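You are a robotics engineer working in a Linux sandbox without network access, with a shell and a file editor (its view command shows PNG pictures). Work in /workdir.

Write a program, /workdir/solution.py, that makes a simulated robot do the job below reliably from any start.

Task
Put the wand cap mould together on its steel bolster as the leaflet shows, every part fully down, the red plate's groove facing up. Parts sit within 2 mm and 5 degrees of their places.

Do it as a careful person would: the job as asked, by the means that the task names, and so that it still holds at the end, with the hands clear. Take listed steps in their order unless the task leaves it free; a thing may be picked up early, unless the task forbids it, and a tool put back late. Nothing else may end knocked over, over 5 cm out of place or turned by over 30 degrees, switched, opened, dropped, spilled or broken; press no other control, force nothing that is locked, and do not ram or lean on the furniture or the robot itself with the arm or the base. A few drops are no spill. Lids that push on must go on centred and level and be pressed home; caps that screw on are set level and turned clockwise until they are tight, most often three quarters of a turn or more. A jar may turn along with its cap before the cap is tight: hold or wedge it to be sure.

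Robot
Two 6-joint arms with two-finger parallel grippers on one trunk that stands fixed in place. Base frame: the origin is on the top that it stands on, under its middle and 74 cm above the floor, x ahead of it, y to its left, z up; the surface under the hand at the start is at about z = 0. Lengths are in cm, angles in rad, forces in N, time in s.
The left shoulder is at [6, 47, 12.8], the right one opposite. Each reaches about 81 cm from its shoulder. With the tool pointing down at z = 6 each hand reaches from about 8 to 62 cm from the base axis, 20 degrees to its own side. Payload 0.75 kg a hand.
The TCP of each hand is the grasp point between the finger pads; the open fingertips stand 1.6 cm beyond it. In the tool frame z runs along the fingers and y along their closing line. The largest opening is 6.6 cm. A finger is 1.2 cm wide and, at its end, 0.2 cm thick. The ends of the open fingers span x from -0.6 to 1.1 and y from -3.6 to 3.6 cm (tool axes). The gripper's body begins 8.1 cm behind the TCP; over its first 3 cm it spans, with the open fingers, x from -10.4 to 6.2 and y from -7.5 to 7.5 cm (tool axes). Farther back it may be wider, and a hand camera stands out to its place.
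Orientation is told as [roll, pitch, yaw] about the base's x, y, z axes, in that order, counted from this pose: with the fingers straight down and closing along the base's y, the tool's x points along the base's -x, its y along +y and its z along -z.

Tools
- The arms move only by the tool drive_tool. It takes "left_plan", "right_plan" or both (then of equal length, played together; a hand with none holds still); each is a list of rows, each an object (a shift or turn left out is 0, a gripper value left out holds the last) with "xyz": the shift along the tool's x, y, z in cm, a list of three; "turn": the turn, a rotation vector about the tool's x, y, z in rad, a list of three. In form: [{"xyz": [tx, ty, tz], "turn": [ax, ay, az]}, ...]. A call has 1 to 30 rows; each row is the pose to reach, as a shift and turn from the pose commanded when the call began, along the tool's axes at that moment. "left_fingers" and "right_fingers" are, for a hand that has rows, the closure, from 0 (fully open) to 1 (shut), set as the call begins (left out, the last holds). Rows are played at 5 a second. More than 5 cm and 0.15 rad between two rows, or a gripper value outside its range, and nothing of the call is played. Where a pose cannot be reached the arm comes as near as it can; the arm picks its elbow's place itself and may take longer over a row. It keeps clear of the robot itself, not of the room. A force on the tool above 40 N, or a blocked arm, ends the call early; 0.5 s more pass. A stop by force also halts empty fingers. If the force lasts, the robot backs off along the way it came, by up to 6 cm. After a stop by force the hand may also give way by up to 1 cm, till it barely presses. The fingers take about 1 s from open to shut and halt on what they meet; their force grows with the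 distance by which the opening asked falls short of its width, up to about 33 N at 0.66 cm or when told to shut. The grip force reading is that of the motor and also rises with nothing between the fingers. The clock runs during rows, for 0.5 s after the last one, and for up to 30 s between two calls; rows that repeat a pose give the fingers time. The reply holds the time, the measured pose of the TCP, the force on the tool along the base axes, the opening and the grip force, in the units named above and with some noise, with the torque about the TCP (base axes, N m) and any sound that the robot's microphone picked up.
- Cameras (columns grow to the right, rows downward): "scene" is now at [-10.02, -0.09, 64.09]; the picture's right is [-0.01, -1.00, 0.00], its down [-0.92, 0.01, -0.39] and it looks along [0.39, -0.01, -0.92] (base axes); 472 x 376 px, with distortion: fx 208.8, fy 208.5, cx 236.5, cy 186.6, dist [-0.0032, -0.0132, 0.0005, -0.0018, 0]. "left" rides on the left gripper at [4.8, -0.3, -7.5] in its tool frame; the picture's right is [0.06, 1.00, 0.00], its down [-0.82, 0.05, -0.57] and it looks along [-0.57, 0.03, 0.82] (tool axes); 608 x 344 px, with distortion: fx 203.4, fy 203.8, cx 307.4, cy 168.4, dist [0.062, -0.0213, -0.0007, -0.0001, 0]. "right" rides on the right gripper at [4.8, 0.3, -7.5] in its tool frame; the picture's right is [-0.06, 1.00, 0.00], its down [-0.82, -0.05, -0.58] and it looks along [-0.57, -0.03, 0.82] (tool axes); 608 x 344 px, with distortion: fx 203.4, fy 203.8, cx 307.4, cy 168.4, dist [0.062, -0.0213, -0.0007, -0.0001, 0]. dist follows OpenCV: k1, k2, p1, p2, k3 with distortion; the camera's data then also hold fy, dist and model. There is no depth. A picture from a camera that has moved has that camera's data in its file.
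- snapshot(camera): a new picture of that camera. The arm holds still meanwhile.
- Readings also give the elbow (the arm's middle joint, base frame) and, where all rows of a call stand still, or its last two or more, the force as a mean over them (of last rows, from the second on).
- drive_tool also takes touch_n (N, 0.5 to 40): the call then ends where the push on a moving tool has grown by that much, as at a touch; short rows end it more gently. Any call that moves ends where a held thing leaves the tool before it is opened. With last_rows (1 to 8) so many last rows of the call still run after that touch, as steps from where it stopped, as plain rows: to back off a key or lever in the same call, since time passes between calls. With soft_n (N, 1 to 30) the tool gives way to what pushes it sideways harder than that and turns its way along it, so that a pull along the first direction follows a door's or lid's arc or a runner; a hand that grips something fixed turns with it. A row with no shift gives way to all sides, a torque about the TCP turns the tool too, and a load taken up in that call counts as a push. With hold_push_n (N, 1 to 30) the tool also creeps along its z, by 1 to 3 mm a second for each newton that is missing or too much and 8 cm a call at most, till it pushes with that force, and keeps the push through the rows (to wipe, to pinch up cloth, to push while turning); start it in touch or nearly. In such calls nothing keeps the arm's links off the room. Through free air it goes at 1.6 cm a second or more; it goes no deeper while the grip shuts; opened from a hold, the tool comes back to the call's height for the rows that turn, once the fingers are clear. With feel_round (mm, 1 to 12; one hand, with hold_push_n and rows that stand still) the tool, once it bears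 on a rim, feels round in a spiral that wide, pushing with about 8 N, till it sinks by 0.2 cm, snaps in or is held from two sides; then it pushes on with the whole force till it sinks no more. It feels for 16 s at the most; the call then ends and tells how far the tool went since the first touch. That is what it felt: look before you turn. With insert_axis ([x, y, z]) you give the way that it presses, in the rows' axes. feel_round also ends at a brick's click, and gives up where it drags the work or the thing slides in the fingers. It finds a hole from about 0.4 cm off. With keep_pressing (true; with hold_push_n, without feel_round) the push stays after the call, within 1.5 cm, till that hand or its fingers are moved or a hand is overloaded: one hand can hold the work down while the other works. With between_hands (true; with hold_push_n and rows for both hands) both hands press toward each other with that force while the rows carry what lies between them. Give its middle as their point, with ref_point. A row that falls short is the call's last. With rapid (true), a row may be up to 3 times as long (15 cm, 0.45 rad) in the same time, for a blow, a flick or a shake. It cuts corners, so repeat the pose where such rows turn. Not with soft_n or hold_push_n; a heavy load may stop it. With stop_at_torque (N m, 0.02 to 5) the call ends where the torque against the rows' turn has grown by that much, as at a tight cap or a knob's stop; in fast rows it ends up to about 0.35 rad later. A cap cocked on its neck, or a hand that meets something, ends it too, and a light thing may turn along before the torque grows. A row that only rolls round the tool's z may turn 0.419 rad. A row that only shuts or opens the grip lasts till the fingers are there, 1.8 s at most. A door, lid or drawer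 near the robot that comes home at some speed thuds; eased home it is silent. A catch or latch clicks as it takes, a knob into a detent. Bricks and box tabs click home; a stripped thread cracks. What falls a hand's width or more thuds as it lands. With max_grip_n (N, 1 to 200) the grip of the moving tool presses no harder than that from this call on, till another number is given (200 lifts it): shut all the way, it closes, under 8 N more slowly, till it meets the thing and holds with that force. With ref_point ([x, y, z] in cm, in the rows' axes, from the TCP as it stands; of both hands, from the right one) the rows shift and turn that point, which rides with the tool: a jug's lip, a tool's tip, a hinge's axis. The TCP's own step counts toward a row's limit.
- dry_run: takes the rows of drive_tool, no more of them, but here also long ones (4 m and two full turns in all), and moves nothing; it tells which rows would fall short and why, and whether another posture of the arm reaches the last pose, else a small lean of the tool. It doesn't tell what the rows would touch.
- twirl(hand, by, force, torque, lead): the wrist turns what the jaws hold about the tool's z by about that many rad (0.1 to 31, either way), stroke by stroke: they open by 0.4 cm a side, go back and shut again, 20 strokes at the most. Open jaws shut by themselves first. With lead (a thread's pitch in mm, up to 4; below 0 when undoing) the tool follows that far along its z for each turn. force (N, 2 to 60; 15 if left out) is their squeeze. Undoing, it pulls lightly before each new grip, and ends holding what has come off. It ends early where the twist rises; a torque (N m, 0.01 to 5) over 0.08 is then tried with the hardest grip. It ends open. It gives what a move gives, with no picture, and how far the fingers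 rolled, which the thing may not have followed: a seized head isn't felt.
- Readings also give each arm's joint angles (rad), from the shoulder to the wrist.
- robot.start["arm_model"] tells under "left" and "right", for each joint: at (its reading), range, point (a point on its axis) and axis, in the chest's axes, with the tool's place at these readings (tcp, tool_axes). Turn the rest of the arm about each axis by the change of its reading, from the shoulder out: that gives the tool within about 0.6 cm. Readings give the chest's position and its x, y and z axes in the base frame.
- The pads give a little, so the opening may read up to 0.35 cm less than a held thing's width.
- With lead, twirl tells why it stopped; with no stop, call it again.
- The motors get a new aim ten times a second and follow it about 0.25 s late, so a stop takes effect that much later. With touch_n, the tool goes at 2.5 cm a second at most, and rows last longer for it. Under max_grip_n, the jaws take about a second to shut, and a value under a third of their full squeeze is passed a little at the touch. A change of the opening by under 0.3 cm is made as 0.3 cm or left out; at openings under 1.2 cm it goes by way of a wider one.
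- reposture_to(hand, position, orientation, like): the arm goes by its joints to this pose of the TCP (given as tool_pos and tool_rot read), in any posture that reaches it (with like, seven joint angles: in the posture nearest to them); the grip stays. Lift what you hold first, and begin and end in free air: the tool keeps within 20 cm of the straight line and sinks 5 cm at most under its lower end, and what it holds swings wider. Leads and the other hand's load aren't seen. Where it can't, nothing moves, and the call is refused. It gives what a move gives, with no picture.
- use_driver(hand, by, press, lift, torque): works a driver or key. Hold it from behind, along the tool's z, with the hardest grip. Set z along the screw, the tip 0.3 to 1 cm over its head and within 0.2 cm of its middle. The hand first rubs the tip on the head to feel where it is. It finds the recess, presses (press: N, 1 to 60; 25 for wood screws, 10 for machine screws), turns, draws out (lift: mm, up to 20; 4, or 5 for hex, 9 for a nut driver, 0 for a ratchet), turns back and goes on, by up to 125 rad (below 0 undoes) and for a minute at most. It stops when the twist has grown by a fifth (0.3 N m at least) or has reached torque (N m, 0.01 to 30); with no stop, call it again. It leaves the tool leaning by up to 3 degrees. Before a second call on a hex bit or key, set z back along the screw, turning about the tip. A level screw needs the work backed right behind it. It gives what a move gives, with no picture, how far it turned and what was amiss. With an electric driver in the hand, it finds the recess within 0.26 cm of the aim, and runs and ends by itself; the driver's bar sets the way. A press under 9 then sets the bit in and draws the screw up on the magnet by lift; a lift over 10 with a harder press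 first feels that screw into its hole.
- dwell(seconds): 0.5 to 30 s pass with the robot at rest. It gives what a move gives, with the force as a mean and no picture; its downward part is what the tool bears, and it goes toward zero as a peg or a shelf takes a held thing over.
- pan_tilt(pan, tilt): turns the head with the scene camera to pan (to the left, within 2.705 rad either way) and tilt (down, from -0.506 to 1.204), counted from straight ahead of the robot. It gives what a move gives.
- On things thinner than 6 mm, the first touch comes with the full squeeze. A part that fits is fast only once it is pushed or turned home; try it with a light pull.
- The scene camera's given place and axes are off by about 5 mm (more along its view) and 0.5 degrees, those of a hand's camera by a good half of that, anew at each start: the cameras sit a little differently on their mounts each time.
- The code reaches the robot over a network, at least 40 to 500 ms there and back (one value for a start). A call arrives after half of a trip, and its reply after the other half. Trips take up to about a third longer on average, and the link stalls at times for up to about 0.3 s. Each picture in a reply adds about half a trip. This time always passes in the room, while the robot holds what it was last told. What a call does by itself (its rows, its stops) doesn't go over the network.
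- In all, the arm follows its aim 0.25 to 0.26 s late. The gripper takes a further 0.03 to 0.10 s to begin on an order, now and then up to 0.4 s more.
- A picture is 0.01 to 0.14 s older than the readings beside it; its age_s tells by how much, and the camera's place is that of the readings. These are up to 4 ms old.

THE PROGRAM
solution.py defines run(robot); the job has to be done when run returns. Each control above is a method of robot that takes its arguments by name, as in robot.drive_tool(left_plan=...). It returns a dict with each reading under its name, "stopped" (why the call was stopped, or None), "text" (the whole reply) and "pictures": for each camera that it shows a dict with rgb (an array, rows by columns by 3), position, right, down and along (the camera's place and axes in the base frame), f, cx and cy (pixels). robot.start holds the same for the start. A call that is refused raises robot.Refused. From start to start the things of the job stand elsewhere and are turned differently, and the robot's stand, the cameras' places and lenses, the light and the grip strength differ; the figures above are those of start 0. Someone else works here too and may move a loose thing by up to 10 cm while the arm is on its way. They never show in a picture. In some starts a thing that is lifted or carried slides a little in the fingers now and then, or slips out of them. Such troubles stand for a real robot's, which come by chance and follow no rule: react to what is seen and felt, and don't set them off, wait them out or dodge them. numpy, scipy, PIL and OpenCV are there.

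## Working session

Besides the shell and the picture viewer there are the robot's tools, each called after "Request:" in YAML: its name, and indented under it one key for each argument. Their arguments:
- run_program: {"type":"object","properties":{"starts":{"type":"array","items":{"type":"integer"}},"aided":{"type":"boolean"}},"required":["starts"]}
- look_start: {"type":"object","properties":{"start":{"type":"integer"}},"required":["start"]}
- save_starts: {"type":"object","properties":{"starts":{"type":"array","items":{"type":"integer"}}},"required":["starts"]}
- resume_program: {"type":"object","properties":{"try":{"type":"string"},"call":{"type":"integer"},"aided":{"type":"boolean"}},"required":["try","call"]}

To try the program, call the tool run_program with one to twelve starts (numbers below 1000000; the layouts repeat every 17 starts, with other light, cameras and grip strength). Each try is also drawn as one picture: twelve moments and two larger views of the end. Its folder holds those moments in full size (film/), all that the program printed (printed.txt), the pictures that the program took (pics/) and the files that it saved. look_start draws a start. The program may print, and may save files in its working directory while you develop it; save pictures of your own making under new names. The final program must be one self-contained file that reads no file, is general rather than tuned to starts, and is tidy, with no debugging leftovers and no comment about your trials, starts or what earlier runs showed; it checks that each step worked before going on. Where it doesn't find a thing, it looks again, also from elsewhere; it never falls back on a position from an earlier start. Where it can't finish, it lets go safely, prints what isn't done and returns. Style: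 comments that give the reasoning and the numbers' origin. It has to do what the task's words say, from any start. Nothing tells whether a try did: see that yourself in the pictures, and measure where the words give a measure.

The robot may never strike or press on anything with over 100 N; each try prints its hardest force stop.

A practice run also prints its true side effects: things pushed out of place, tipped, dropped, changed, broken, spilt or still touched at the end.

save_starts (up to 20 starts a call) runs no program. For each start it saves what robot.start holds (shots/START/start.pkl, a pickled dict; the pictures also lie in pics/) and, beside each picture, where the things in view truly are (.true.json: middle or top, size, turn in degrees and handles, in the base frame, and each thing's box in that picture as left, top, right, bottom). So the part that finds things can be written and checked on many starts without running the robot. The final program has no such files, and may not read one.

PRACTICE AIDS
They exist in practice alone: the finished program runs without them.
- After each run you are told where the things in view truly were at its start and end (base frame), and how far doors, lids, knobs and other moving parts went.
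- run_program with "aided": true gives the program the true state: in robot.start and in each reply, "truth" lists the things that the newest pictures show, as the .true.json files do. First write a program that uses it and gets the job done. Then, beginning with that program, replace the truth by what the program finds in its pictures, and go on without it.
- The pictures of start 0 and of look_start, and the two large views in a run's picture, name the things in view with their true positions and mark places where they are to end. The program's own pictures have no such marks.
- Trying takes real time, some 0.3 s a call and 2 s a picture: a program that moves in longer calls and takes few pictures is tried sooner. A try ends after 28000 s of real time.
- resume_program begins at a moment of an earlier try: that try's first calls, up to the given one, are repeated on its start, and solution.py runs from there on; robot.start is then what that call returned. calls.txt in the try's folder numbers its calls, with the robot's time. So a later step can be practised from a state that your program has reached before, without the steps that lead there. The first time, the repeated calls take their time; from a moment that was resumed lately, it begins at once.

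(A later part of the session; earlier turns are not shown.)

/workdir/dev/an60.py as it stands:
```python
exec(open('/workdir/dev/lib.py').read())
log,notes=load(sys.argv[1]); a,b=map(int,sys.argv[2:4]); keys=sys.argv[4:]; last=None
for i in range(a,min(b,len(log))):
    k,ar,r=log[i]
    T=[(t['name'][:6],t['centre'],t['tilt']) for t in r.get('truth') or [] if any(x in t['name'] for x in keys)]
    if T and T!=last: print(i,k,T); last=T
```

Request:
run_program:
  starts: [74,75,69,76,77,78]
  aided: true

```text
start 74: the program ran to its end; ended at 2118 s after 1254 calls; force stops 1, the hardest at 43 N; side effects: none; picture: runs/024_start74/film.png
truly, at the start (base frame, cm): mould bolster middle [31.8, 2.5, 1.2], turned -72.0 degrees; gold stripper plate middle [34.8, 35.9, 2.1], turned 0.0 degrees; silver cavity plate middle [34.8, 18.9, 2.7], turned 0.0 degrees; red runner plate middle [34.8, 44.4, 2.1], turned 0.0 degrees; blue top plate middle [34.8, 27.4, 2.3], turned 0.0 degrees; core pin middle [42.5, -8.1, 2.3], turned -170.0 degrees; core pin middle [41.6, -42.9, 2.3], turned 121.0 degrees; core pin middle [15.9, -22.3, 2.3], turned -127.0 degrees; core pin middle [15.9, -32.7, 2.3], turned -112.0 degrees; guide pillar middle [36.8, -14.5, 4.1], turned -90.0 degrees; guide bush middle [36.8, -24.9, 1.7], turned -90.0 degrees; guide pillar middle [36.8, -19.7, 4.1], turned -90.0 degrees; guide bush middle [16.0, -2.3, 1.1], turned -93.0 degrees; sprue bush middle [21.8, -22.1, 1.4], turned 19.0 degrees; locating ring middle [45.9, -31.4, 1.0], turned 108.0 degrees; core rack middle [33.8, -25.3, 0.7], turned -90.0 degrees
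truly, at the end (base frame, cm): mould bolster middle [31.8, 2.5, 1.2], turned -72.0 degrees; gold stripper plate middle [31.9, 2.5, 2.9], turned 108.0 degrees; silver cavity plate middle [31.9, 2.5, 4.5], turned 108.0 degrees; red runner plate middle [32.0, 2.5, 6.1], turned 108.0 degrees; blue top plate middle [32.0, 2.4, 7.3], turned 108.0 degrees; sprue bush middle [23.2, -3.7, 1.1], turned 27.0 degrees; locating ring middle [45.9, -31.4, 1.0], turned 108.0 degrees; blue hose plug middle [47.1, 50.2, 0.7], turned 180.0 degrees; black hose plug middle [47.1, -45.7, 0.7], turned 0.0 degrees; plate board middle [34.8, 31.7, 0.8], turned -90.0 degrees; blue hose plug middle [51.5, 50.2, 0.7], turned -180.0 degrees; black hose plug middle [51.5, -45.7, 0.7], turned 0.0 degrees; blue air hose middle [49.3, 39.0, 0.4]; core rack middle [33.8, -25.3, 0.7], turned -90.0 degrees; black hose plug middle [55.6, -45.7, 0.7], turned 0.0 degrees; black air hose middle [49.3, -34.5, 0.4]
sprue bush: the right arm was stopped: stopped in row 21 (right hand): the held thing left the tool; the commanded pose is now the measured one
sprue bush: the right arm was stopped: stopped in row 5 (right hand): the held thing left the tool; the commanded pose is now the measured one
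sprue bush: the sprue bush does not lie as it seemed to
sprue bush: the right arm was stopped: stopped in row 1 (right hand): the force on the tool passed its limit at 43 N (the readings are from after the stop); the commanded pose is now the measured one
sprue bush: the sprue bush is not where it was
sprue bush: the sprue bush did not go in, and was put down to be gripped anew
sprue bush: the sprue bush is not where it was
sprue bush: the sprue bush is not where it was
sprue bush: the sprue bush is not where it was
Not done: sprue bush, locating ring
real 2451 s, cpu 250 s

start 75: the program ran to its end; ended at 1509 s after 884 calls; force stops 0; side effects: none; picture: runs/024_start75/film.png
truly, at the start (base frame, cm): mould bolster middle [32.7, -3.3, 1.2], turned -89.0 degrees; gold stripper plate middle [34.8, 30.9, 2.1], turned 0.0 degrees; silver cavity plate middle [34.8, 13.9, 2.7], turned 0.0 degrees; red runner plate middle [34.8, 39.4, 2.1], turned 0.0 degrees; blue top plate middle [34.8, 22.4, 2.3], turned 0.0 degrees; core pin middle [24.7, -0.5, 2.3], turned -87.0 degrees; core pin middle [41.9, 0.1, 2.3], turned 173.0 degrees; core pin middle [30.0, -29.9, 2.9], turned -90.0 degrees; core pin middle [14.1, -25.5, 2.3], turned -30.0 degrees; guide pillar middle [36.6, -19.4, 4.1], turned -90.0 degrees; guide bush middle [36.6, -29.8, 1.7], turned -90.0 degrees; guide pillar middle [36.6, -24.6, 4.1], turned -90.0 degrees; guide bush middle [21.7, -46.2, 1.1], turned 178.0 degrees; sprue bush middle [13.6, -33.7, 1.4], turned 117.0 degrees; locating ring middle [45.4, -34.7, 0.9], turned 59.0 degrees; core rack middle [33.6, -30.3, 0.7], turned -90.0 degrees
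truly, at the end (base frame, cm): mould bolster middle [32.7, -3.3, 1.2], turned -89.0 degrees; gold stripper plate middle [32.7, -3.3, 2.9], turned 91.0 degrees; silver cavity plate middle [32.6, -3.3, 4.5], turned 91.0 degrees; red runner plate middle [32.6, -3.3, 6.1], turned 91.0 degrees; blue top plate middle [32.6, -3.3, 7.3], turned 91.0 degrees; guide pillar middle [32.8, -10.1, 4.3], turned -74.0 degrees; sprue bush middle [32.7, -3.3, 8.1], turned -1.0 degrees; locating ring middle [32.7, -3.3, 8.6], turned 105.0 degrees; black hose plug middle [47.1, -50.7, 0.7], turned 0.0 degrees; blue hose plug middle [47.1, 45.2, 0.7], turned 180.0 degrees; core rack middle [33.6, -30.3, 0.7], turned -90.0 degrees; blue hose plug middle [51.5, 45.2, 0.7], turned -180.0 degrees; black hose plug middle [51.5, -50.7, 0.7], turned 0.0 degrees; plate board middle [34.8, 26.7, 0.8], turned -90.0 degrees; black air hose middle [49.3, -39.5, 0.4]; blue hose plug middle [55.6, 45.2, 0.7], turned 180.0 degrees
The mould is assembled.
real 1653 s, cpu 126 s

start 69: the program ran to its end; ended at 1394 s after 851 calls; force stops 0; side effects: none; picture: runs/024_start69/film.png
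truly, at the start (base frame, cm): mould bolster middle [29.3, 2.8, 1.2], turned -78.0 degrees; gold stripper plate middle [34.3, 36.2, 2.1], turned -1.0 degrees; silver cavity plate middle [34.0, 19.2, 2.7], turned -1.0 degrees; red runner plate middle [34.5, 44.7, 2.1], turned -1.0 degrees; blue top plate middle [34.2, 27.7, 2.3], turned -1.0 degrees; core pin middle [32.6, -47.4, 2.3], turned 16.0 degrees; core pin middle [40.8, 4.4, 2.3], turned 48.0 degrees; core pin middle [15.5, -34.2, 2.3], turned -44.0 degrees; core pin middle [21.1, -34.4, 2.3], turned -180.0 degrees; guide pillar middle [35.2, -13.1, 4.1], turned -89.0 degrees; guide bush middle [35.4, -23.5, 1.7], turned -89.0 degrees; guide pillar middle [35.3, -18.3, 4.1], turned -89.0 degrees; guide bush middle [42.7, -34.8, 1.1], turned -5.0 degrees; sprue bush middle [10.8, -23.9, 1.4], turned -153.0 degrees; locating ring middle [41.7, -16.1, 0.6], turned -59.0 degrees; plate board middle [34.2, 31.9, 0.8], turned -91.0 degrees
truly, at the end (base frame, cm): mould bolster middle [29.3, 2.8, 1.2], turned -78.0 degrees; gold stripper plate middle [29.3, 2.8, 2.9], turned 102.0 degrees; silver cavity plate middle [29.3, 2.8, 4.5], turned 102.0 degrees; red runner plate middle [29.2, 2.8, 6.1], turned 102.0 degrees; blue top plate middle [29.2, 2.8, 7.3], turned 102.0 degrees; guide pillar middle [27.9, 9.5, 4.3], turned -167.0 degrees; guide pillar middle [30.6, -3.9, 4.3], turned -153.0 degrees; sprue bush middle [29.2, 2.8, 8.1], turned 129.0 degrees; locating ring middle [29.2, 2.8, 8.6], turned 13.0 degrees; blue hose plug middle [47.1, 50.2, 0.7], turned 180.0 degrees; plate board middle [34.2, 31.9, 0.8], turned -91.0 degrees; black hose plug middle [47.1, -45.7, 0.7], turned 0.0 degrees; blue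 hose plug middle [51.5, 50.2, 0.7], turned -180.0 degrees; blue air hose middle [49.3, 39.1, 0.4]; black hose plug middle [51.5, -45.7, 0.7], turned 0.0 degrees; blue hose plug middle [55.6, 50.2, 0.7], turned 180.0 degrees
The mould is assembled.
real 1554 s, cpu 110 s

start 76: the program ran to its end; ended at 1397 s after 827 calls; force stops 0; side effects: none; picture: runs/024_start76/film.png
truly, at the start (base frame, cm): mould bolster middle [31.8, 0.4, 1.2], turned -88.0 degrees; gold stripper plate middle [34.8, 36.0, 2.1], turned 0.0 degrees; silver cavity plate middle [34.8, 19.0, 2.7], turned 0.0 degrees; red runner plate middle [34.8, 44.5, 2.1], turned 0.0 degrees; blue top plate middle [34.8, 27.5, 2.3], turned 0.0 degrees; core pin middle [17.6, -2.9, 2.3], turned 161.0 degrees; core pin middle [45.6, -18.9, 2.3], turned -92.0 degrees; core pin middle [7.8, -22.9, 2.3], turned -63.0 degrees; core pin middle [6.3, -30.5, 2.3], turned -66.0 degrees; guide pillar middle [36.8, -14.5, 4.1], turned -90.0 degrees; guide bush middle [36.8, -24.9, 1.7], turned -90.0 degrees; guide pillar middle [36.8, -19.7, 4.1], turned -90.0 degrees; guide bush middle [29.7, -47.3, 1.1], turned 42.0 degrees; sprue bush middle [12.7, -20.9, 1.4], turned -65.0 degrees; locating ring middle [40.8, -31.7, 1.7], turned -168.0 degrees; mould leaflet middle [60.5, 3.9, 13.3], turned -90.0 degrees
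truly, at the end (base frame, cm): mould bolster middle [31.8, 0.4, 1.2], turned -88.0 degrees; gold stripper plate middle [31.8, 0.3, 2.9], turned 92.0 degrees; silver cavity plate middle [31.8, 0.3, 4.5], turned 92.0 degrees; red runner plate middle [31.7, 0.3, 6.1], turned 92.0 degrees; blue top plate middle [31.7, 0.3, 7.3], turned 92.0 degrees; guide pillar middle [31.5, 7.1, 4.3], turned 66.0 degrees; guide pillar middle [32.0, -6.5, 4.3], turned -148.0 degrees; sprue bush middle [31.8, 0.3, 8.1], turned -152.0 degrees; locating ring middle [31.8, 0.4, 8.6], turned -108.0 degrees; blue hose plug middle [47.1, 50.2, 0.7], turned 180.0 degrees; plate board middle [34.8, 31.7, 0.8], turned -90.0 degrees; blue hose plug middle [51.5, 50.2, 0.7], turned -180.0 degrees; black hose plug middle [47.1, -45.7, 0.7], turned 0.0 degrees; blue air hose middle [49.3, 39.1, 0.4]; blue hose plug middle [55.6, 50.2, 0.7], turned 180.0 degrees; black hose plug middle [51.5, -45.7, 0.7], turned 0.0 degrees
The mould is assembled.
real 1538 s, cpu 100 s

start 77: the program ran to its end; ended at 1322 s after 825 calls; force stops 0; side effects: none; picture: runs/024_start77/film.png
truly, at the start (base frame, cm): mould bolster middle [25.8, 1.6, 1.2], turned -84.0 degrees; gold stripper plate middle [29.8, 36.0, 2.1], turned 0.0 degrees; silver cavity plate middle [36.8, 9.3, 2.0], turned 95.0 degrees; red runner plate middle [29.8, 44.5, 2.1], turned 0.0 degrees; blue top plate middle [29.8, 27.5, 2.3], turned 0.0 degrees; core pin middle [47.7, -24.3, 2.3], turned 153.0 degrees; core pin middle [41.0, -20.4, 2.3], turned 170.0 degrees; core pin middle [10.6, -23.8, 2.3], turned -70.0 degrees; core pin middle [20.2, -22.0, 2.3], turned 116.0 degrees; guide pillar middle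 [31.8, -14.5, 4.1], turned -90.0 degrees; guide bush middle [31.8, -24.9, 1.7], turned -90.0 degrees; guide pillar middle [31.8, -19.7, 4.1], turned -90.0 degrees; guide bush middle [25.8, -43.8, 1.1], turned -21.0 degrees; sprue bush middle [14.5, -32.4, 1.4], turned -44.0 degrees; locating ring middle [35.3, -40.2, 1.5], turned 158.0 degrees; mould leaflet middle [55.6, 0.6, 13.3], turned -86.0 degrees
truly, at the end (base frame, cm): mould bolster middle [25.8, 1.6, 1.2], turned -84.0 degrees; gold stripper plate middle [25.7, 1.6, 2.9], turned 96.0 degrees; silver cavity plate middle [25.7, 1.6, 4.5], turned 96.0 degrees; red runner plate middle [25.7, 1.6, 6.1], turned 96.0 degrees; blue top plate middle [25.7, 1.7, 7.3], turned 96.0 degrees; guide pillar middle [26.4, -5.2, 4.3], turned -79.0 degrees; sprue bush middle [25.7, 1.7, 8.1], turned -160.0 degrees; locating ring middle [25.7, 1.6, 8.6], turned -63.0 degrees; blue hose plug middle [42.1, 50.2, 0.7], turned 180.0 degrees; black hose plug middle [42.1, -45.7, 0.7], turned 0.0 degrees; blue hose plug middle [46.5, 50.2, 0.7], turned -180.0 degrees; plate board middle [29.8, 31.7, 0.8], turned -90.0 degrees; black hose plug middle [46.5, -45.7, 0.7], turned 0.0 degrees; blue air hose middle [44.3, 39.1, 0.4]; blue hose plug middle [50.6, 50.2, 0.7], turned 180.0 degrees; black hose plug middle [50.6, -45.7, 0.7], turned 0.0 degrees
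locating ring: the locating ring is not where it was
The mould is assembled.
real 1493 s, cpu 118 s

start 78: the program ran to its end; ended at 1466 s after 880 calls; force stops 0; side effects: none; picture: runs/024_start78/film.png
truly, at the start (base frame, cm): mould bolster middle [32.8, 3.7, 1.2], turned -89.0 degrees; gold stripper plate middle [34.8, 36.0, 2.1], turned 0.0 degrees; silver cavity plate middle [34.8, 19.0, 2.7], turned 0.0 degrees; red runner plate middle [34.8, 44.5, 2.1], turned 0.0 degrees; blue top plate middle [34.8, 27.5, 2.3], turned 0.0 degrees; core pin middle [25.5, 4.8, 2.3], turned 3.0 degrees; core pin middle [41.3, -5.2, 2.3], turned -159.0 degrees; core pin middle [24.9, -26.0, 2.3], turned -173.0 degrees; core pin middle [12.0, -32.7, 2.3], turned -116.0 degrees; guide pillar middle [36.8, -14.5, 4.1], turned -90.0 degrees; guide bush middle [36.8, -24.9, 1.7], turned -90.0 degrees; guide pillar middle [36.8, -19.7, 4.1], turned -90.0 degrees; guide bush middle [13.0, -7.7, 1.1], turned 99.0 degrees; sprue bush middle [13.1, -24.4, 1.4], turned -9.0 degrees; locating ring middle [29.7, -18.9, 2.0], turned -111.0 degrees; core rack middle [33.8, -25.3, 0.7], turned -90.0 degrees
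truly, at the end (base frame, cm): mould bolster middle [32.8, 3.7, 1.2], turned -89.0 degrees; gold stripper plate middle [32.8, 3.8, 2.9], turned 91.0 degrees; silver cavity plate middle [32.8, 3.8, 4.5], turned 91.0 degrees; red runner plate middle [40.5, 16.7, 3.6], turned 54.0 degrees; blue top plate middle [34.8, 27.5, 2.3], turned 0.0 degrees; core pin middle [32.8, 7.6, 3.1], turned -22.0 degrees; core pin middle [32.8, 5.0, 3.1], turned 170.0 degrees; core pin middle [32.9, 2.4, 3.1], turned 37.0 degrees; core pin middle [32.9, -0.2, 3.1], turned 78.0 degrees; guide pillar middle [32.7, 10.6, 4.3], turned 61.0 degrees; guide bush middle [32.9, -3.0, 4.5], turned 130.0 degrees; guide pillar middle [32.9, -3.1, 4.3], turned 32.0 degrees; guide bush middle [32.7, 10.6, 4.5], turned 18.0 degrees; sprue bush middle [13.1, -24.4, 1.4], turned -9.0 degrees; locating ring middle [29.7, -18.9, 2.0], turned -111.0 degrees; blue hose plug middle [47.1, 50.2, 0.7], turned 180.0 degrees
red plate: the left arm was stopped: stopped in row 12 (left hand): the held thing left the tool; the commanded pose is now the measured one
red plate: the red plate is not where it was
red plate: no grip takes the red plate where it has to go
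red plate: the red plate cannot be gripped as it lies
red plate: the red plate is not where it was
red plate: no grip takes the red plate where it has to go
red plate: the red plate cannot be gripped as it lies
red plate: the red plate is not where it was
red plate: no grip takes the red plate where it has to go
red plate: the red plate cannot be gripped as it lies
Not done: red plate, blue plate, sprue bush, locating ring
real 1567 s, cpu 154 s
```

```bash
cd /workdir && cp -r src /tmp/src_024; OMP_NUM_THREADS=1 python dev/show.py 024_start78 600 880 -lower -mould -guess | cut -c1-170 | grep -v "cal bolster" | head -120
```

```text
610 pressed guide bush -0.03 1.36
616 fit seat guide bush @[32.74 -3.19  3.4 ]t0 0.65 [0. 0. 0. 0. 0. 0.] [0.65 0.31 0.18 0.08 0.01 0.   0.   0.   0.  ]
621 scene
621 plan red plate left @[34.71 44.14  1.82]t3 @[-0.6   0.    1.74]t168
624 fit pre red plate @[34.93 44.29  1.51]t1 0.98 [-0.22 -0.17 -0.3  -2.49  0.6  -0.09] 0.98
630 reached [-0.06 -0.02  0.08]
631 fit pre red plate @[34.94 44.31  1.53]t0 0.93 [-0.01 -0.02  0.02 -0.48  0.19 -0.06] 0.93
632 shut red plate 5.36
636 trouble the left arm was stopped: stopped in row 12 (left hand): the held thing left the tool; the commanded pose is now the measured one
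647 scene
647 scan red plate 0.93 @[43.5 19.   0.8]t0
651 fit cal blue plate @[34.86 27.39  1.49]t1 0.95 [-0.01 -0.04 -0.11 -0.69  1.   -0.43]
651 fit cal silver plate @[32.73  3.76  3.53]t1 0.86 [-0.15  0.04  0.13  0.7   0.46 -0.05]
651 fit cal red plate @[41.65 16.43  0.49]t8 0.57 [ 2.91 -0.55 -0.31  2.26 -8.03 -5.69]
654 fit cal blue plate @[34.88 27.24  1.57]t0 0.93 [-0.02  0.07 -0.03  0.24 -0.14  0.15]
654 fit cal silver plate @[32.8   3.72  3.5 ]t2 0.90 [-0.02  0.06  0.1   1.95  0.48  0.13]
654 fit cal red plate @[41.6  16.4   0.74]t8 0.71 [ 2.96 -0.57 -0.06 -1.13 -7.69 -5.66]
657 fit cal blue plate @[34.86 27.3   1.62]t1 0.89 [ 0.    0.02  0.02 -0.99  0.32 -0.2 ]
657 fit cal silver plate @[32.78  3.75  3.43]t1 0.89 [-0.06  0.02  0.03 -0.57  0.21 -0.09]
657 fit cal red plate @[41.48 15.8  -0.75]t7 0.54 [ 3.56 -0.44 -1.55  1.32  6.82 -2.82]
660 fit cal silver plate @[32.64  3.82  3.51]t0 0.91 [-0.1  -0.13  0.11  0.34  0.33  0.24]
667 fit cal blue plate @[34.61 27.46  1.91]t1 0.88 [ 0.26 -0.12  0.31  0.72 -0.86 -0.27]
671 fit cal silver plate @[32.73  3.7   3.48]t2 0.82 [ 0.02 -0.05  0.08 -1.86 -0.83  0.12]
671 fit cal red plate @[42.53 15.96 -0.31]t5 0.38 [ 2.98  0.45 -1.11  3.66 -2.88  0.5 ]
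674 fit cal blue plate @[34.82 27.33  1.55]t1 0.93 [ 0.04 -0.01 -0.05 -0.04 -0.76  0.76]
674 fit cal silver plate @[32.68  3.72  3.4 ]t1 0.93 [ 0.02 -0.07  0.   -1.33  0.63 -0.35]
674 fit cal red plate @[44.   20.41  2.21]t4 0.30 [-1.67 -0.    1.41  0.41 -3.62  2.41]
680 fit cal rack @[ 33.5  -25.36  -0.04]t1 0.89 [ 0.02 -0.   -0.04  0.71  0.12 -0.06]
683 fit cal rack @[ 33.53 -25.34  -0.02]t0 0.93 [-0.01  0.03 -0.02 -0.37  0.2   0.02]
686 fit cal rack @[ 33.49 -25.35   0.01]t0 0.87 [-0.   -0.02  0.01  0.07  0.29  0.13]
689 fit cal rack @[ 33.48 -25.37   0.03]t0 0.89 [ 0.02 -0.01  0.03  0.08  0.23  0.14]
692 fit cal rack @[ 33.49 -25.4   -0.02]t0 0.85 [ 0.04  0.01 -0.02  0.32  0.35  0.16]
695 fit cal rack @[ 33.47 -25.37  -0.01]t1 0.94 [ 0.01 -0.01 -0.01 -0.75  0.08 -0.02]
698 fit cal rack @[ 33.48 -25.37  -0.08]t0 0.87 [ 0.01  0.01 -0.08  0.14 -0.28 -0.13]
704 fit cal blue plate @[34.96 27.62  1.86]t1 0.89 [-0.14 -0.28  0.26 -0.85  0.86  0.73]
707 fit cal blue plate @[34.83 27.44  1.74]t1 0.94 [-0.   -0.11  0.14 -0.4   0.54  0.25]
707 fit cal red plate @[41.24 15.99  0.98]t5 0.55 [ 3.48 -0.74  0.18 -3.34  3.21  1.79]
710 fit cal blue plate @[34.7  27.23  1.79]t1 0.93 [ 0.13  0.1   0.19  0.05 -0.82  0.5 ]
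710 fit cal red plate @[42.93 18.62  0.68]t9 0.49 [ 0.39 -0.26 -0.12  0.51 -9.09 -4.72]
713 fit cal silver plate @[32.72  3.7   3.45]t1 0.93 [ 0.03 -0.01  0.05  0.43  0.47  0.23]
713 fit cal red plate @[41.34 16.73  1.48]t16 0.78 [  2.76  -0.95   0.68   2.12 -16.05  -9.56]
716 fit cal silver plate @[32.8   3.84  3.63]t1 0.90 [-0.11  0.08  0.23 -0.51  0.9  -0.19]
716 fit cal red plate @[42.63 18.88 -0.3 ]t9 0.43 [ 0.28 -0.64 -1.1   0.41  8.81 -7.45]
719 fit cal blue plate @[34.82 27.34  1.67]t1 0.94 [-0.02  0.02  0.07 -0.99  0.37 -0.02]
719 fit cal silver plate @[32.79  4.    3.66]t1 0.89 [-0.24  0.07  0.26 -0.07  0.75 -0.04]
719 fit cal red plate @[40.95 16.48  1.23]t3 0.50 [ 3.15 -1.2   0.43  2.15 -2.1  -6.48]
722 fit cal blue plate @[34.8  27.41  1.63]t1 0.88 [-0.   -0.03  0.03 -0.55  0.51  0.08]
722 fit cal red plate @[40.78 15.93  1.21]t8 0.64 [ 3.73 -1.14  0.41  5.95 -5.39 -5.11]
725 fit cal blue plate @[34.82 27.39  1.65]t1 0.91 [-0.02 -0.    0.05 -1.4  -0.28 -0.  ]
725 fit cal red plate @[42.58 19.74  1.69]t13 0.61 [ -0.49  -1.03   0.89  -2.27 -13.26 -11.08]
728 fit cal blue plate @[34.82 27.41  1.48]t1 0.93 [-0.03 -0.02 -0.12 -1.17 -0.38  0.04]
728 fit cal silver plate @[32.76  3.83  3.4 ]t2 0.93 [-0.04  0.04  0.    1.56  0.32  0.12]
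728 fit cal red plate @[41.24 18.24  2.34]t16 0.75 [  1.42  -1.65   1.54  -4.69 -15.8  -10.91]
731 fit cal blue plate @[34.81 27.38  1.59]t0 0.92 [-0.01  0.01 -0.01 -0.12 -0.11 -0.06]
731 fit cal red plate @[41.75 16.48  0.93]t19 0.90 [  2.82  -0.47   0.13  -8.33 -16.56 -12.51]
731 plan red plate left @[41.75 16.48  0.93]t19 @[0.6  0.   1.74]t168
735 fit pre red plate @[41.42 17.77  0.66]t16 0.49 [-0.89 -1.01 -0.12  0.67  2.2  -0.42] 0.49
735 trouble the red plate is not where it was
741 scene
741 scan red plate 0.92 @[43.5 19.   0.8]t0
745 fit cal blue plate @[34.82 27.43  1.62]t1 0.91 [-0.02 -0.04  0.02 -0.56  0.52  0.17]
745 fit cal red plate @[40.7  16.13  1.53]t7 0.65 [ 3.58 -1.3   0.73  4.89 -4.98 -5.04]
748 fit cal blue plate @[34.82 27.37  1.64]t1 0.92 [-0.01  0.02  0.04 -1.34  0.44 -0.03]
748 fit cal silver plate @[32.76  3.92  3.55]t1 0.89 [-0.12  0.04  0.15 -0.62  0.31  0.12]
748 fit cal red plate @[40.98 16.33  0.9 ]t4 0.56 [ 3.28 -1.12  0.1   2.04 -3.81 -7.18]
751 fit cal silver plate @[32.75  3.9   3.6 ]t1 0.90 [-0.1   0.05  0.2  -0.55  0.88 -0.16]
751 fit cal red plate @[41.61 18.31  2.57]t6 0.39 [ 1.21 -1.34  1.77  1.59  5.35 -8.24]
754 fit cal silver plate @[32.68  3.78  3.44]t1 0.92 [ 0.02 -0.01  0.04  0.48  0.45  0.21]
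754 fit cal red plate @[43.59 18.45 -0.32]t6 0.76 [ 0.29  0.41 -1.12 -2.13 -6.08 -1.98]
757 fit cal blue plate @[34.23 27.08  2.57]t4 1.00 [ 0.55  0.33  0.97 -1.71 -3.58  1.53]
757 fit cal red plate @[42.19 18.62  1.39]t10 0.54 [ 0.69 -0.94  0.59 -1.74 -9.95 -5.8 ]
761 fit cal blue plate @[34.79 27.51  1.69]t1 0.90 [ 0.02 -0.1   0.09 -0.21  0.95  0.66]
764 fit cal blue plate @[34.81 27.51  1.69]t1 0.92 [-0.   -0.11  0.09 -0.2   0.98  0.45]
764 fit cal red plate @[40.58 15.81  1.64]t14 0.89 [  3.92  -1.28   0.84  -0.09 -14.01  -9.76]
764 plan red plate left @[40.58 15.81  1.64]t14 @[0.6  0.   1.74]t168
767 fit pre red plate @[40.44 16.52  2.75]t18 0.74 [-0.23 -0.48  1.21  1.47 -3.95 -2.29] 0.74
767 plan red plate left @[40.44 16.52  2.75]t18 @[-0.6   0.    1.74]t168
772 fit pre red plate @[40.36 16.53  2.77]t18 0.78 [ 0.05 -0.08  0.01 -6.82 -0.15 -0.06] 0.78
772 plan red plate left @[40.36 16.53  2.77]t18 @[0.6  0.   1.74]t168
777 fit pre red plate @[40.15 16.31  3.03]t20 0.92 [ 0.36 -0.04  0.15 -5.48  0.39  0.08] 0.92
777 trouble no grip takes the red plate where it has to go
779 trouble the red plate cannot be gripped as it lies
785 scene
785 scan red plate 0.91 @[43.5 19.   0.8]t0
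789 fit cal blue plate @[34.82 27.4   1.56]t0 0.92 [-0.   -0.   -0.04 -0.22 -0.11 -0.04]
789 fit cal red plate @[41.68 16.45  0.99]t18 0.86 [  2.94  -0.52   0.19  -8.61 -15.61 -11.95]
789 plan red plate left @[41.68 16.45  0.99]t18 @[0.6  0.   1.74]t168
793 fit pre red plate @[41.16 17.37  0.76]t16 0.51 [-0.5  -0.94 -0.22  1.06  1.7  -1.13] 0.51
793 trouble the red plate is not where it was
799 scene
799 scan red plate 0.91 @[43.5 19.   0.8]t0
803 fit cal blue plate @[34.81 27.4   1.61]t1 0.90 [ 0.01 -0.    0.01 -0.38  0.64  0.1 ]
803 fit cal red plate @[40.65 16.17  1.65]t5 0.69 [ 3.56 -1.35  0.85  3.42 -4.27 -4.78]
806 fit cal blue plate @[34.82 27.38  1.69]t1 0.93 [-0.    0.03  0.09 -0.98  0.46 -0.07]
806 fit cal silver plate @[32.81  4.03  3.68]t1 0.86 [-0.22  0.06  0.28 -0.08  0.64 -0.07]
806 fit cal red plate @[40.84 16.13  1.  ]t4 0.52 [ 3.52 -1.17  0.2   3.44 -1.72 -6.4 ]
809 fit cal silver plate @[32.74  3.85  3.43]t1 0.96 [-0.03  0.01  0.03  0.71  0.17  0.07]
809 fit cal red plate @[41.88 18.66  1.63]t6 0.52 [ 0.79 -1.23  0.83 -3.15 -5.3  -8.39]
812 fit cal silver plate @[32.73  3.8   3.44]t1 0.92 [ 0.02 -0.01  0.04  0.37  0.67  0.28]
812 fit cal red plate @[43.76 18.6  -0.43]t5 0.70 [ 0.08  0.52 -1.23 -0.82 -4.76 -0.79]
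816 fit cal blue plate @[34.82 27.54  1.68]t1 0.89 [ 0.01 -0.12  0.08 -0.16  0.86  0.64]
819 fit cal blue plate @[34.83 27.47  1.66]t1 0.92 [ 0.   -0.05  0.06 -0.09  1.18  0.62]
819 fit cal red plate @[40.51 15.96  1.89]t14 0.88 [  3.81  -1.4    1.09  -0.91 -14.18 -10.  ]
819 plan red plate left @[40.51 15.96  1.89]t14 @[0.6  0.   1.74]t168
822 fit pre red plate @[40.14 16.19  2.85]t18 0.82 [ 0.25 -0.42  0.93 -3.53 -3.37 -2.3 ] 0.82
822 plan red plate left @[40.14 16.19  2.85]t18 @[0.6  0.   1.74]t168
825 fit pre red plate @[40.17 16.3   3.02]t19 0.88 [-0.05 -0.05  0.19 -6.34  0.25 -0.07] 0.88
825 trouble no grip takes the red plate where it has to go
827 trouble the red plate cannot be gripped as it lies
833 scene
833 scan red plate 0.92 @[43.5 19.   0.8]t0
837 fit cal blue plate @[34.83 27.41  1.6 ]t0 0.92 [ 0.01  0.01  0.   -0.22 -0.29  0.02]
837 fit cal red plate @[41.65 16.41  1.06]t18 0.89 [  2.94  -0.54   0.26  -8.8  -15.2  -11.73]
837 plan red plate left @[41.65 16.41  1.06]t18 @[0.6  0.   1.74]t168
841 fit pre red plate @[41.58 18.07  1.1 ]t15 0.48 [-1.27 -1.04  0.28 -1.2   3.45 -0.93] 0.48
841 trouble the red plate is not where it was
847 scene
847 scan red plate 0.92 @[43.5 19.   0.8]t0
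851 fit cal blue plate @[34.84 27.44  1.59]t0 0.90 [-0.   -0.02 -0.01 -0.04  0.34  0.09]
851 fit cal red plate @[40.73 16.1   1.47]t6 0.60 [ 3.65 -1.26  0.67  3.21 -4.83 -5.08]
```

View /workdir/runs/024_start78/film.png

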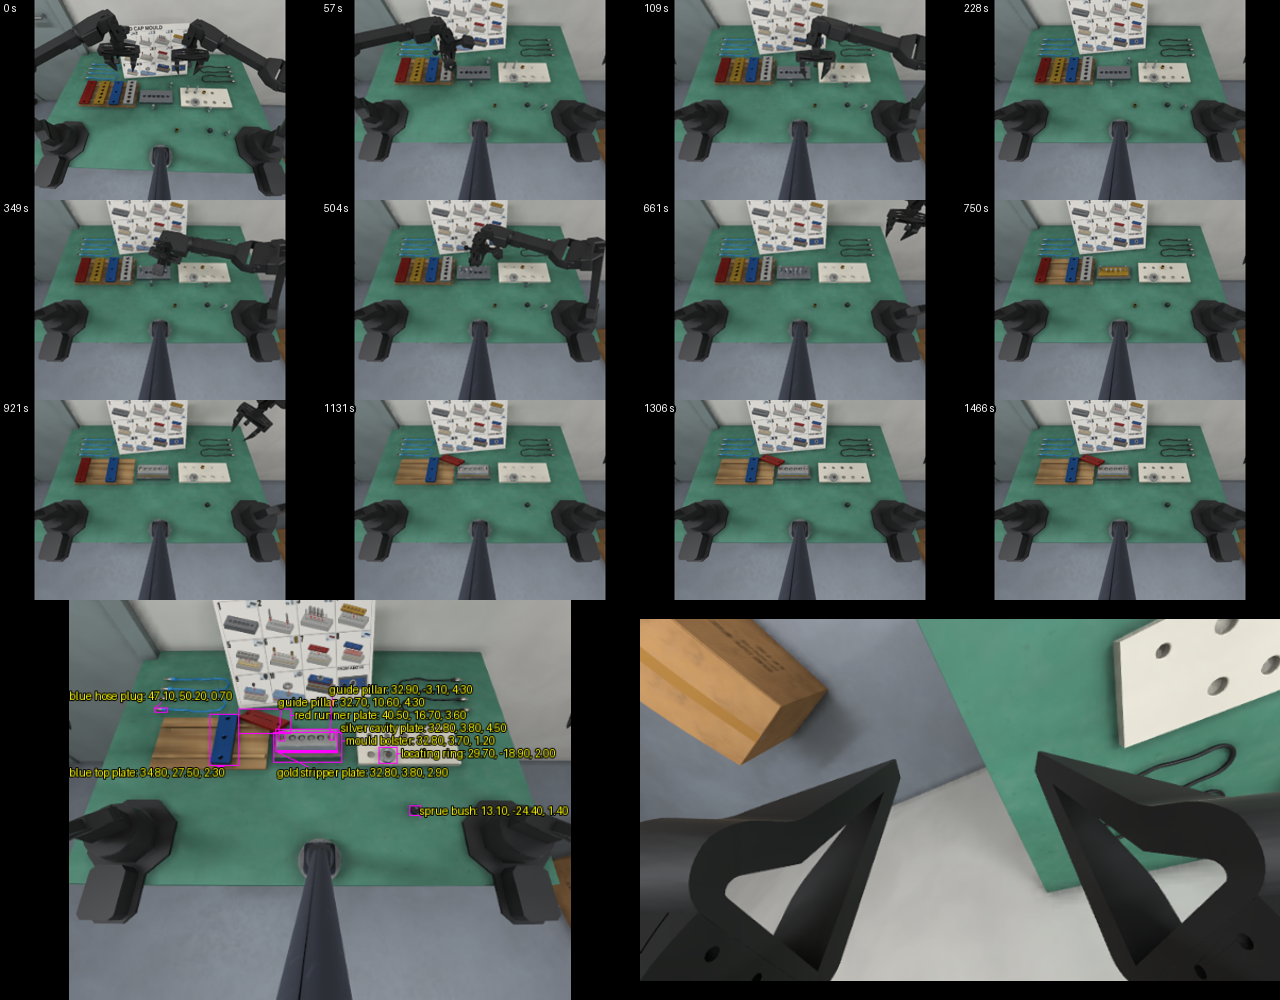

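```bash
cd /workdir && OMP_NUM_THREADS=1 python dev/an60.py 024_start78 630 650 "red runner plate" | head; OMP_NUM_THREADS=1 python dev/show.py 024_start78 full 713 731 735 764 777 825; cat src/p5_plan.py
```

```text
630 drive_tool [('red ru', [34.8, 44.5, 2.1], 0)]
632 drive_tool [('red ru', [34.8, 44.4, 2.1], 0)]
633 drive_tool [('red ru', [34.8, 44.4, 5.8], 1)]
634 dry_run [('red ru', [34.9, 44.4, 5.8], 1)]
635 drive_tool [('red ru', [37.7, 23.0, 11.4], 10)]
636 drive_tool [('red ru', [40.5, 16.7, 3.6], 22)]
# ----------------------------------------------------------------------------------------------
# Planning: what stands in the way, how to get somewhere, where to look from, how to grip
# ----------------------------------------------------------------------------------------------

TABLE = (block((-60, 120), (-120, 120), (-5, 0)), np.eye(4))
# The trunk with its foot, and round each shoulder the room that the robot's guard keeps free.
ROBOT = [(drum([(6, 0), (6, 2), (3.5, 3), (3.5, 60)]), np.eye(4))] + [
    (drum([(10.5, 0), (10.5, 17)]), shift(6, y)) for y in (-47, 47)]
FOREARM_SKIN = np.vstack([circle(0, 0, -z, 3.2, 8)[:, :3] for z in np.arange(-3, 16, 2.0)])
HOVER = 4.5         # the open hand takes its last look this far above its grip


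def opening_for(shape):
    return min(OPEN, shape.width + 1.4)


def hand_hold(shape, around, lean, deeper=0.0):
    """The tool's pose in the frame of the shape that it grips."""
    return tool_at(0, 0, shape.hold, around, lean) @ shift(*-PINCH) @ shift(z=deeper)


class Planner:
    def __init__(self, robot):
        self.arms = [Arm(robot, 'right'), Arm(robot, 'left')]
        self.things = []
        self.screens = []       # bodies that stand in the way but are never fitted

    def bodies(self, *but):
        held = [arm.held for arm in self.arms]
        return [body for thing in self.things if thing not in but and thing not in held for body in thing.bodies()]

    def hand_points(self, arm, q, opening, grip=None, shape=None):
        frames = arm.foot() @ arm.chain(arm.true_angles(q, arm.load))
        skin = [PALM_SKIN, finger_skin(opening)] + ([] if grip is None else [moved(grip, shape.skin)])
        return np.vstack([moved(frames[-1], np.vstack(skin)), moved(frames[3], FOREARM_SKIN)])

    def room(self, arm, q, opening, *but):
        """The empty hand's clearance at these joint angles."""
        return clearance(self.hand_points(arm, q, opening), self.bodies(*but) + self.screens + ROBOT + [TABLE])

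    # Travelling

    def routes(self, arm, goal):
        """Joint paths to the goal that keep clear of things, the lowest and shortest first:
        straight up, across, and straight down."""
        bodies = self.bodies() + self.screens + [TABLE]

        def points(q):
            return self.hand_points(arm, q, arm.opening, arm.grip, arm.held and arm.held.shape)

        def raised(q, height):
            rise = max(0.0, height - points(q)[:, 2].min())
            above = arm.angles_for(shift(z=rise) @ arm.tool(q))
            return above if leeway(above) > 0 else q - (0, rise / 50, 0, 0, 0, 0)

        def leg(a, b):
            count = max(np.abs(b - a).max() / 0.09, length((arm.tool(a) - arm.tool(b))[:3, 3]) / 2.5)
            shares = (1 - np.cos(np.linspace(0, math.pi, int(1.3 * count) + 3)[1:])) / 2
            return [a + (b - a) * share for share in shares] if count > 0.05 else []

        def clear(path, room):
            return all(clearance(P, bodies) > room and clearance(P, ROBOT) > -0.5 for P in map(points, path[::2]))

        end = arm.angles_for(goal)
        leaving, arriving = (min(1.8, 0.7 * clearance(points(q), bodies) - 0.1) for q in (arm.q, end))
        if length((arm.tool() - goal)[:3, 3]) < 9 and np.abs(end - arm.q).max() < 0.7:
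            if clear(leg(arm.q, end), min(leaving, arriving)):
                yield leg(arm.q, end) + [end]
        # A loose part that has not been seen stands 4.5 cm high at most, so crossings stay above that.
        for height, inward in (6.5, 0), (10, 0), (10, 0.5), (14, 0), (14, 1), (20, 1):
            a, b = raised(arm.q, height), raised(end, height)
            middle = raised((a + b) / 2 + inward * np.array([0, -0.35, 0.5, 0, -0.15, 0]), height)
            across = leg(a, b) if length(middle - (a + b) / 2) < 0.02 else leg(a, middle) + leg(middle, b)
            if leeway(middle) > -0.01 and clear(across, 1.8) and clear(leg(arm.q, a), leaving) and clear(leg(b, end), arriving):
                yield leg(arm.q, a) + across + leg(b, end) + [end]

    def in_the_way(self, arm):
        return length((arm.tool() - self.rest(arm))[:3, 3]) > 6

    def travel(self, arm, goal):
        for other in self.arms:
            if other is not arm and self.in_the_way(other):
                self.drive(other, self.rest(other))
        self.drive(arm, goal)

    def park(self):
        for arm in self.arms:
            if self.in_the_way(arm):
                self.drive(arm, self.rest(arm))

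    def drive(self, arm, goal):
        for path in itertools.islice(self.routes(arm, goal), 3):
            if arm.can_follow(path):
                return arm.follow(path)
        raise NoWay(f'no clear way for the {arm.side} arm')

    @staticmethod
    def rest(arm):
        """Where an arm waits, out of the other's way and of the scene camera's view of the table."""
        return tool_at(24, -56 * arm.mirror, 22, -0.4 * arm.mirror)

    # Looking

    def vantage(self, arm, point, distance, slant, bearing, around):
        """A tool pose from which the camera sees the point, that far off and about that far from
        straight above, and much of the points around it.  bearing is the wanted way to the camera."""
        options = []
        # The fingers cover the sides of the picture's lower half.
        rays = unit(np.array([(0, -0.1, 1), (0, -0.42, 1), (-0.55, -0.4, 1), (0.55, -0.4, 1)])) @ arm.mount[:3, :3].T
        for yaw, lean, ray in itertools.product(np.arange(-180, 180, 20) * DEG, np.array([-30, -18, -5, 10, 25]) * DEG, rays):
            tool = tool_at(0, 0, 0, yaw, lean)
            way = tool[:3, :3] @ ray
            tool[:3, 3] = point - distance * way - tool[:3, :3] @ arm.mount[:3, 3]
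            q = arm.angles_for(tool)
            if leeway(q) > 0.03:
                cost = 6 * abs(math.acos(-way[2]) - slant) + 1.5 * unit(way[:2]) @ bearing + 2 * max(0, 0.9 - q[2])
                options.append((cost + 0.4 * np.abs(q - arm.q).max() - 5 * arm.preview(q).visible(around, ()).mean(), tool, q))
        for cost, tool, q in sorted(options, key=lambda option: option[0]):
            points = self.hand_points(arm, q, arm.opening)
            if points[:, 2].min() > 5.5 and clearance(points, self.bodies() + self.screens + ROBOT) > 1.6:
                return tool
        raise NoWay(f'the {arm.side} hand has no place to look from')

    # Gripping

    def reach_cost(self, arm, thing, tool, opening, rise, margin=0.15):
        """What speaks against bringing the hand straight down to this pose; None if it cannot be.
        Plans are made with more margin than is asked when they are carried out."""
        low, high = arm.angles_for(tool), arm.angles_for(shift(z=rise) @ tool)
        if min(leeway(low), leeway(high)) < 0.2 * margin - 0.02 or abs(low[5] - high[5]) > 1:
            return None
        if self.room(arm, low, opening, thing) < margin - 0.07:
            return None
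        # The fingertips end just above what the thing rests on; what counts is the room beside them.
        room = min(self.room(arm, low + (high - low) * up / rise, opening, thing) for up in (0.8, 0.5 * rise, rise))
        if room < margin:
            return None
        return (3 * max(0, 0.9 - room) + 2 * max(0, 1.15 - min(low[2], high[2]))
                + 2 * max(0, 0.2 - min(leeway(low), leeway(high))) + 0.05 * abs(low[5]))

    def picks(self, arm, thing, lean):
        """The cheapest way to grip the thing at this lean to its axis, as (cost, hand_hold)."""
        shape, found = thing.shape, []
        level = math.atan2(thing.pose[2, 1], thing.pose[2, 0])      # turned so, the fingers close level
        for around in level + np.arange(0, 360, 15) * DEG if shape.round else (0, math.pi):
            for deeper in (0, -0.2, -0.4, -0.55):
                hold = hand_hold(shape, around, lean, deeper)
                tool = thing.pose @ hold
                if tool[2, 2] > -0.58 or abs(tool[2, 1]) > (0.4 if shape is RING else 0.13):
                    break
                cost = self.reach_cost(arm, thing, tool, opening_for(shape), HOVER)
                if cost is not None:
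                    found.append((cost - 2 * deeper + 3 * abs(tool[2, 1]), hold))
                    break
                if leeway(arm.angles_for(tool)) < 0.01:
                    break
        return min(found, key=lambda option: option[0], default=None)

    def puts(self, arm, thing, grip, goal, rise, margin=0.15):
        """The cheapest of the goal's equal turns about its axis, as (cost, pose)."""
        shape, found = thing.shape, []
        turns = np.arange(0, 360, 15) * DEG if shape.round else (0, math.pi)
        for pose in (goal @ turn('z', angle) for angle in turns):
            tool = pose @ inverse(grip)
            if tool[2, 2] < -0.58 and abs(tool[2, 1]) < 0.2:
                # A part may be let go a little above its place, where the fingers would touch down first.
                lift = max(0.0, goal[2, 3] + shape.sunk + 0.2 - moved(tool, FINGER_TIP[:2])[:, 2].min())
                cost = self.reach_cost(arm, thing, shift(z=lift) @ tool, min(OPEN, shape.width + 0.9), max(rise - lift, 2), margin)
                if cost is not None:
                    found.append((cost, pose))
        return min(found, key=lambda option: option[0], default=None)

    def transfer(self, thing, goal, rise):
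        """The best (arm, hand_hold) that takes the thing from where it is to the goal, or None."""
        found = []
        upright = tilt_of(thing.pose) < 50 * DEG and tilt_of(goal) < 50 * DEG
        # From -12 degrees the camera sees a held part from nearly above, and still sees its lower
        # end.  The flat ring shows how it is tilted only to a slanting look.
        best = 8 if thing.shape is RING else -12
        leans = sorted((-44, -35, -27, -20, -12, -4, 8, 16, 26, 36, 45), key=lambda lean: abs(lean - best)) if upright else range(-175, 180, 5)
        for arm, lean in itertools.product(self.arms, np.array(leans) * DEG):
            cost = 1.5 * abs(lean - best * DEG) * upright + 0.01 * length((thing.pose - arm.shoulder)[:2, 3])
            if found and cost > min(option[0] for option in found):
                continue
            pick = self.picks(arm, thing, lean)
            put = pick and self.puts(arm, thing, inverse(pick[1]), goal, rise)
            if put:
                found.append((cost + pick[0] + put[0], arm, pick[1]))
        return min(found, key=lambda option: option[0])[1:] if found else None
```

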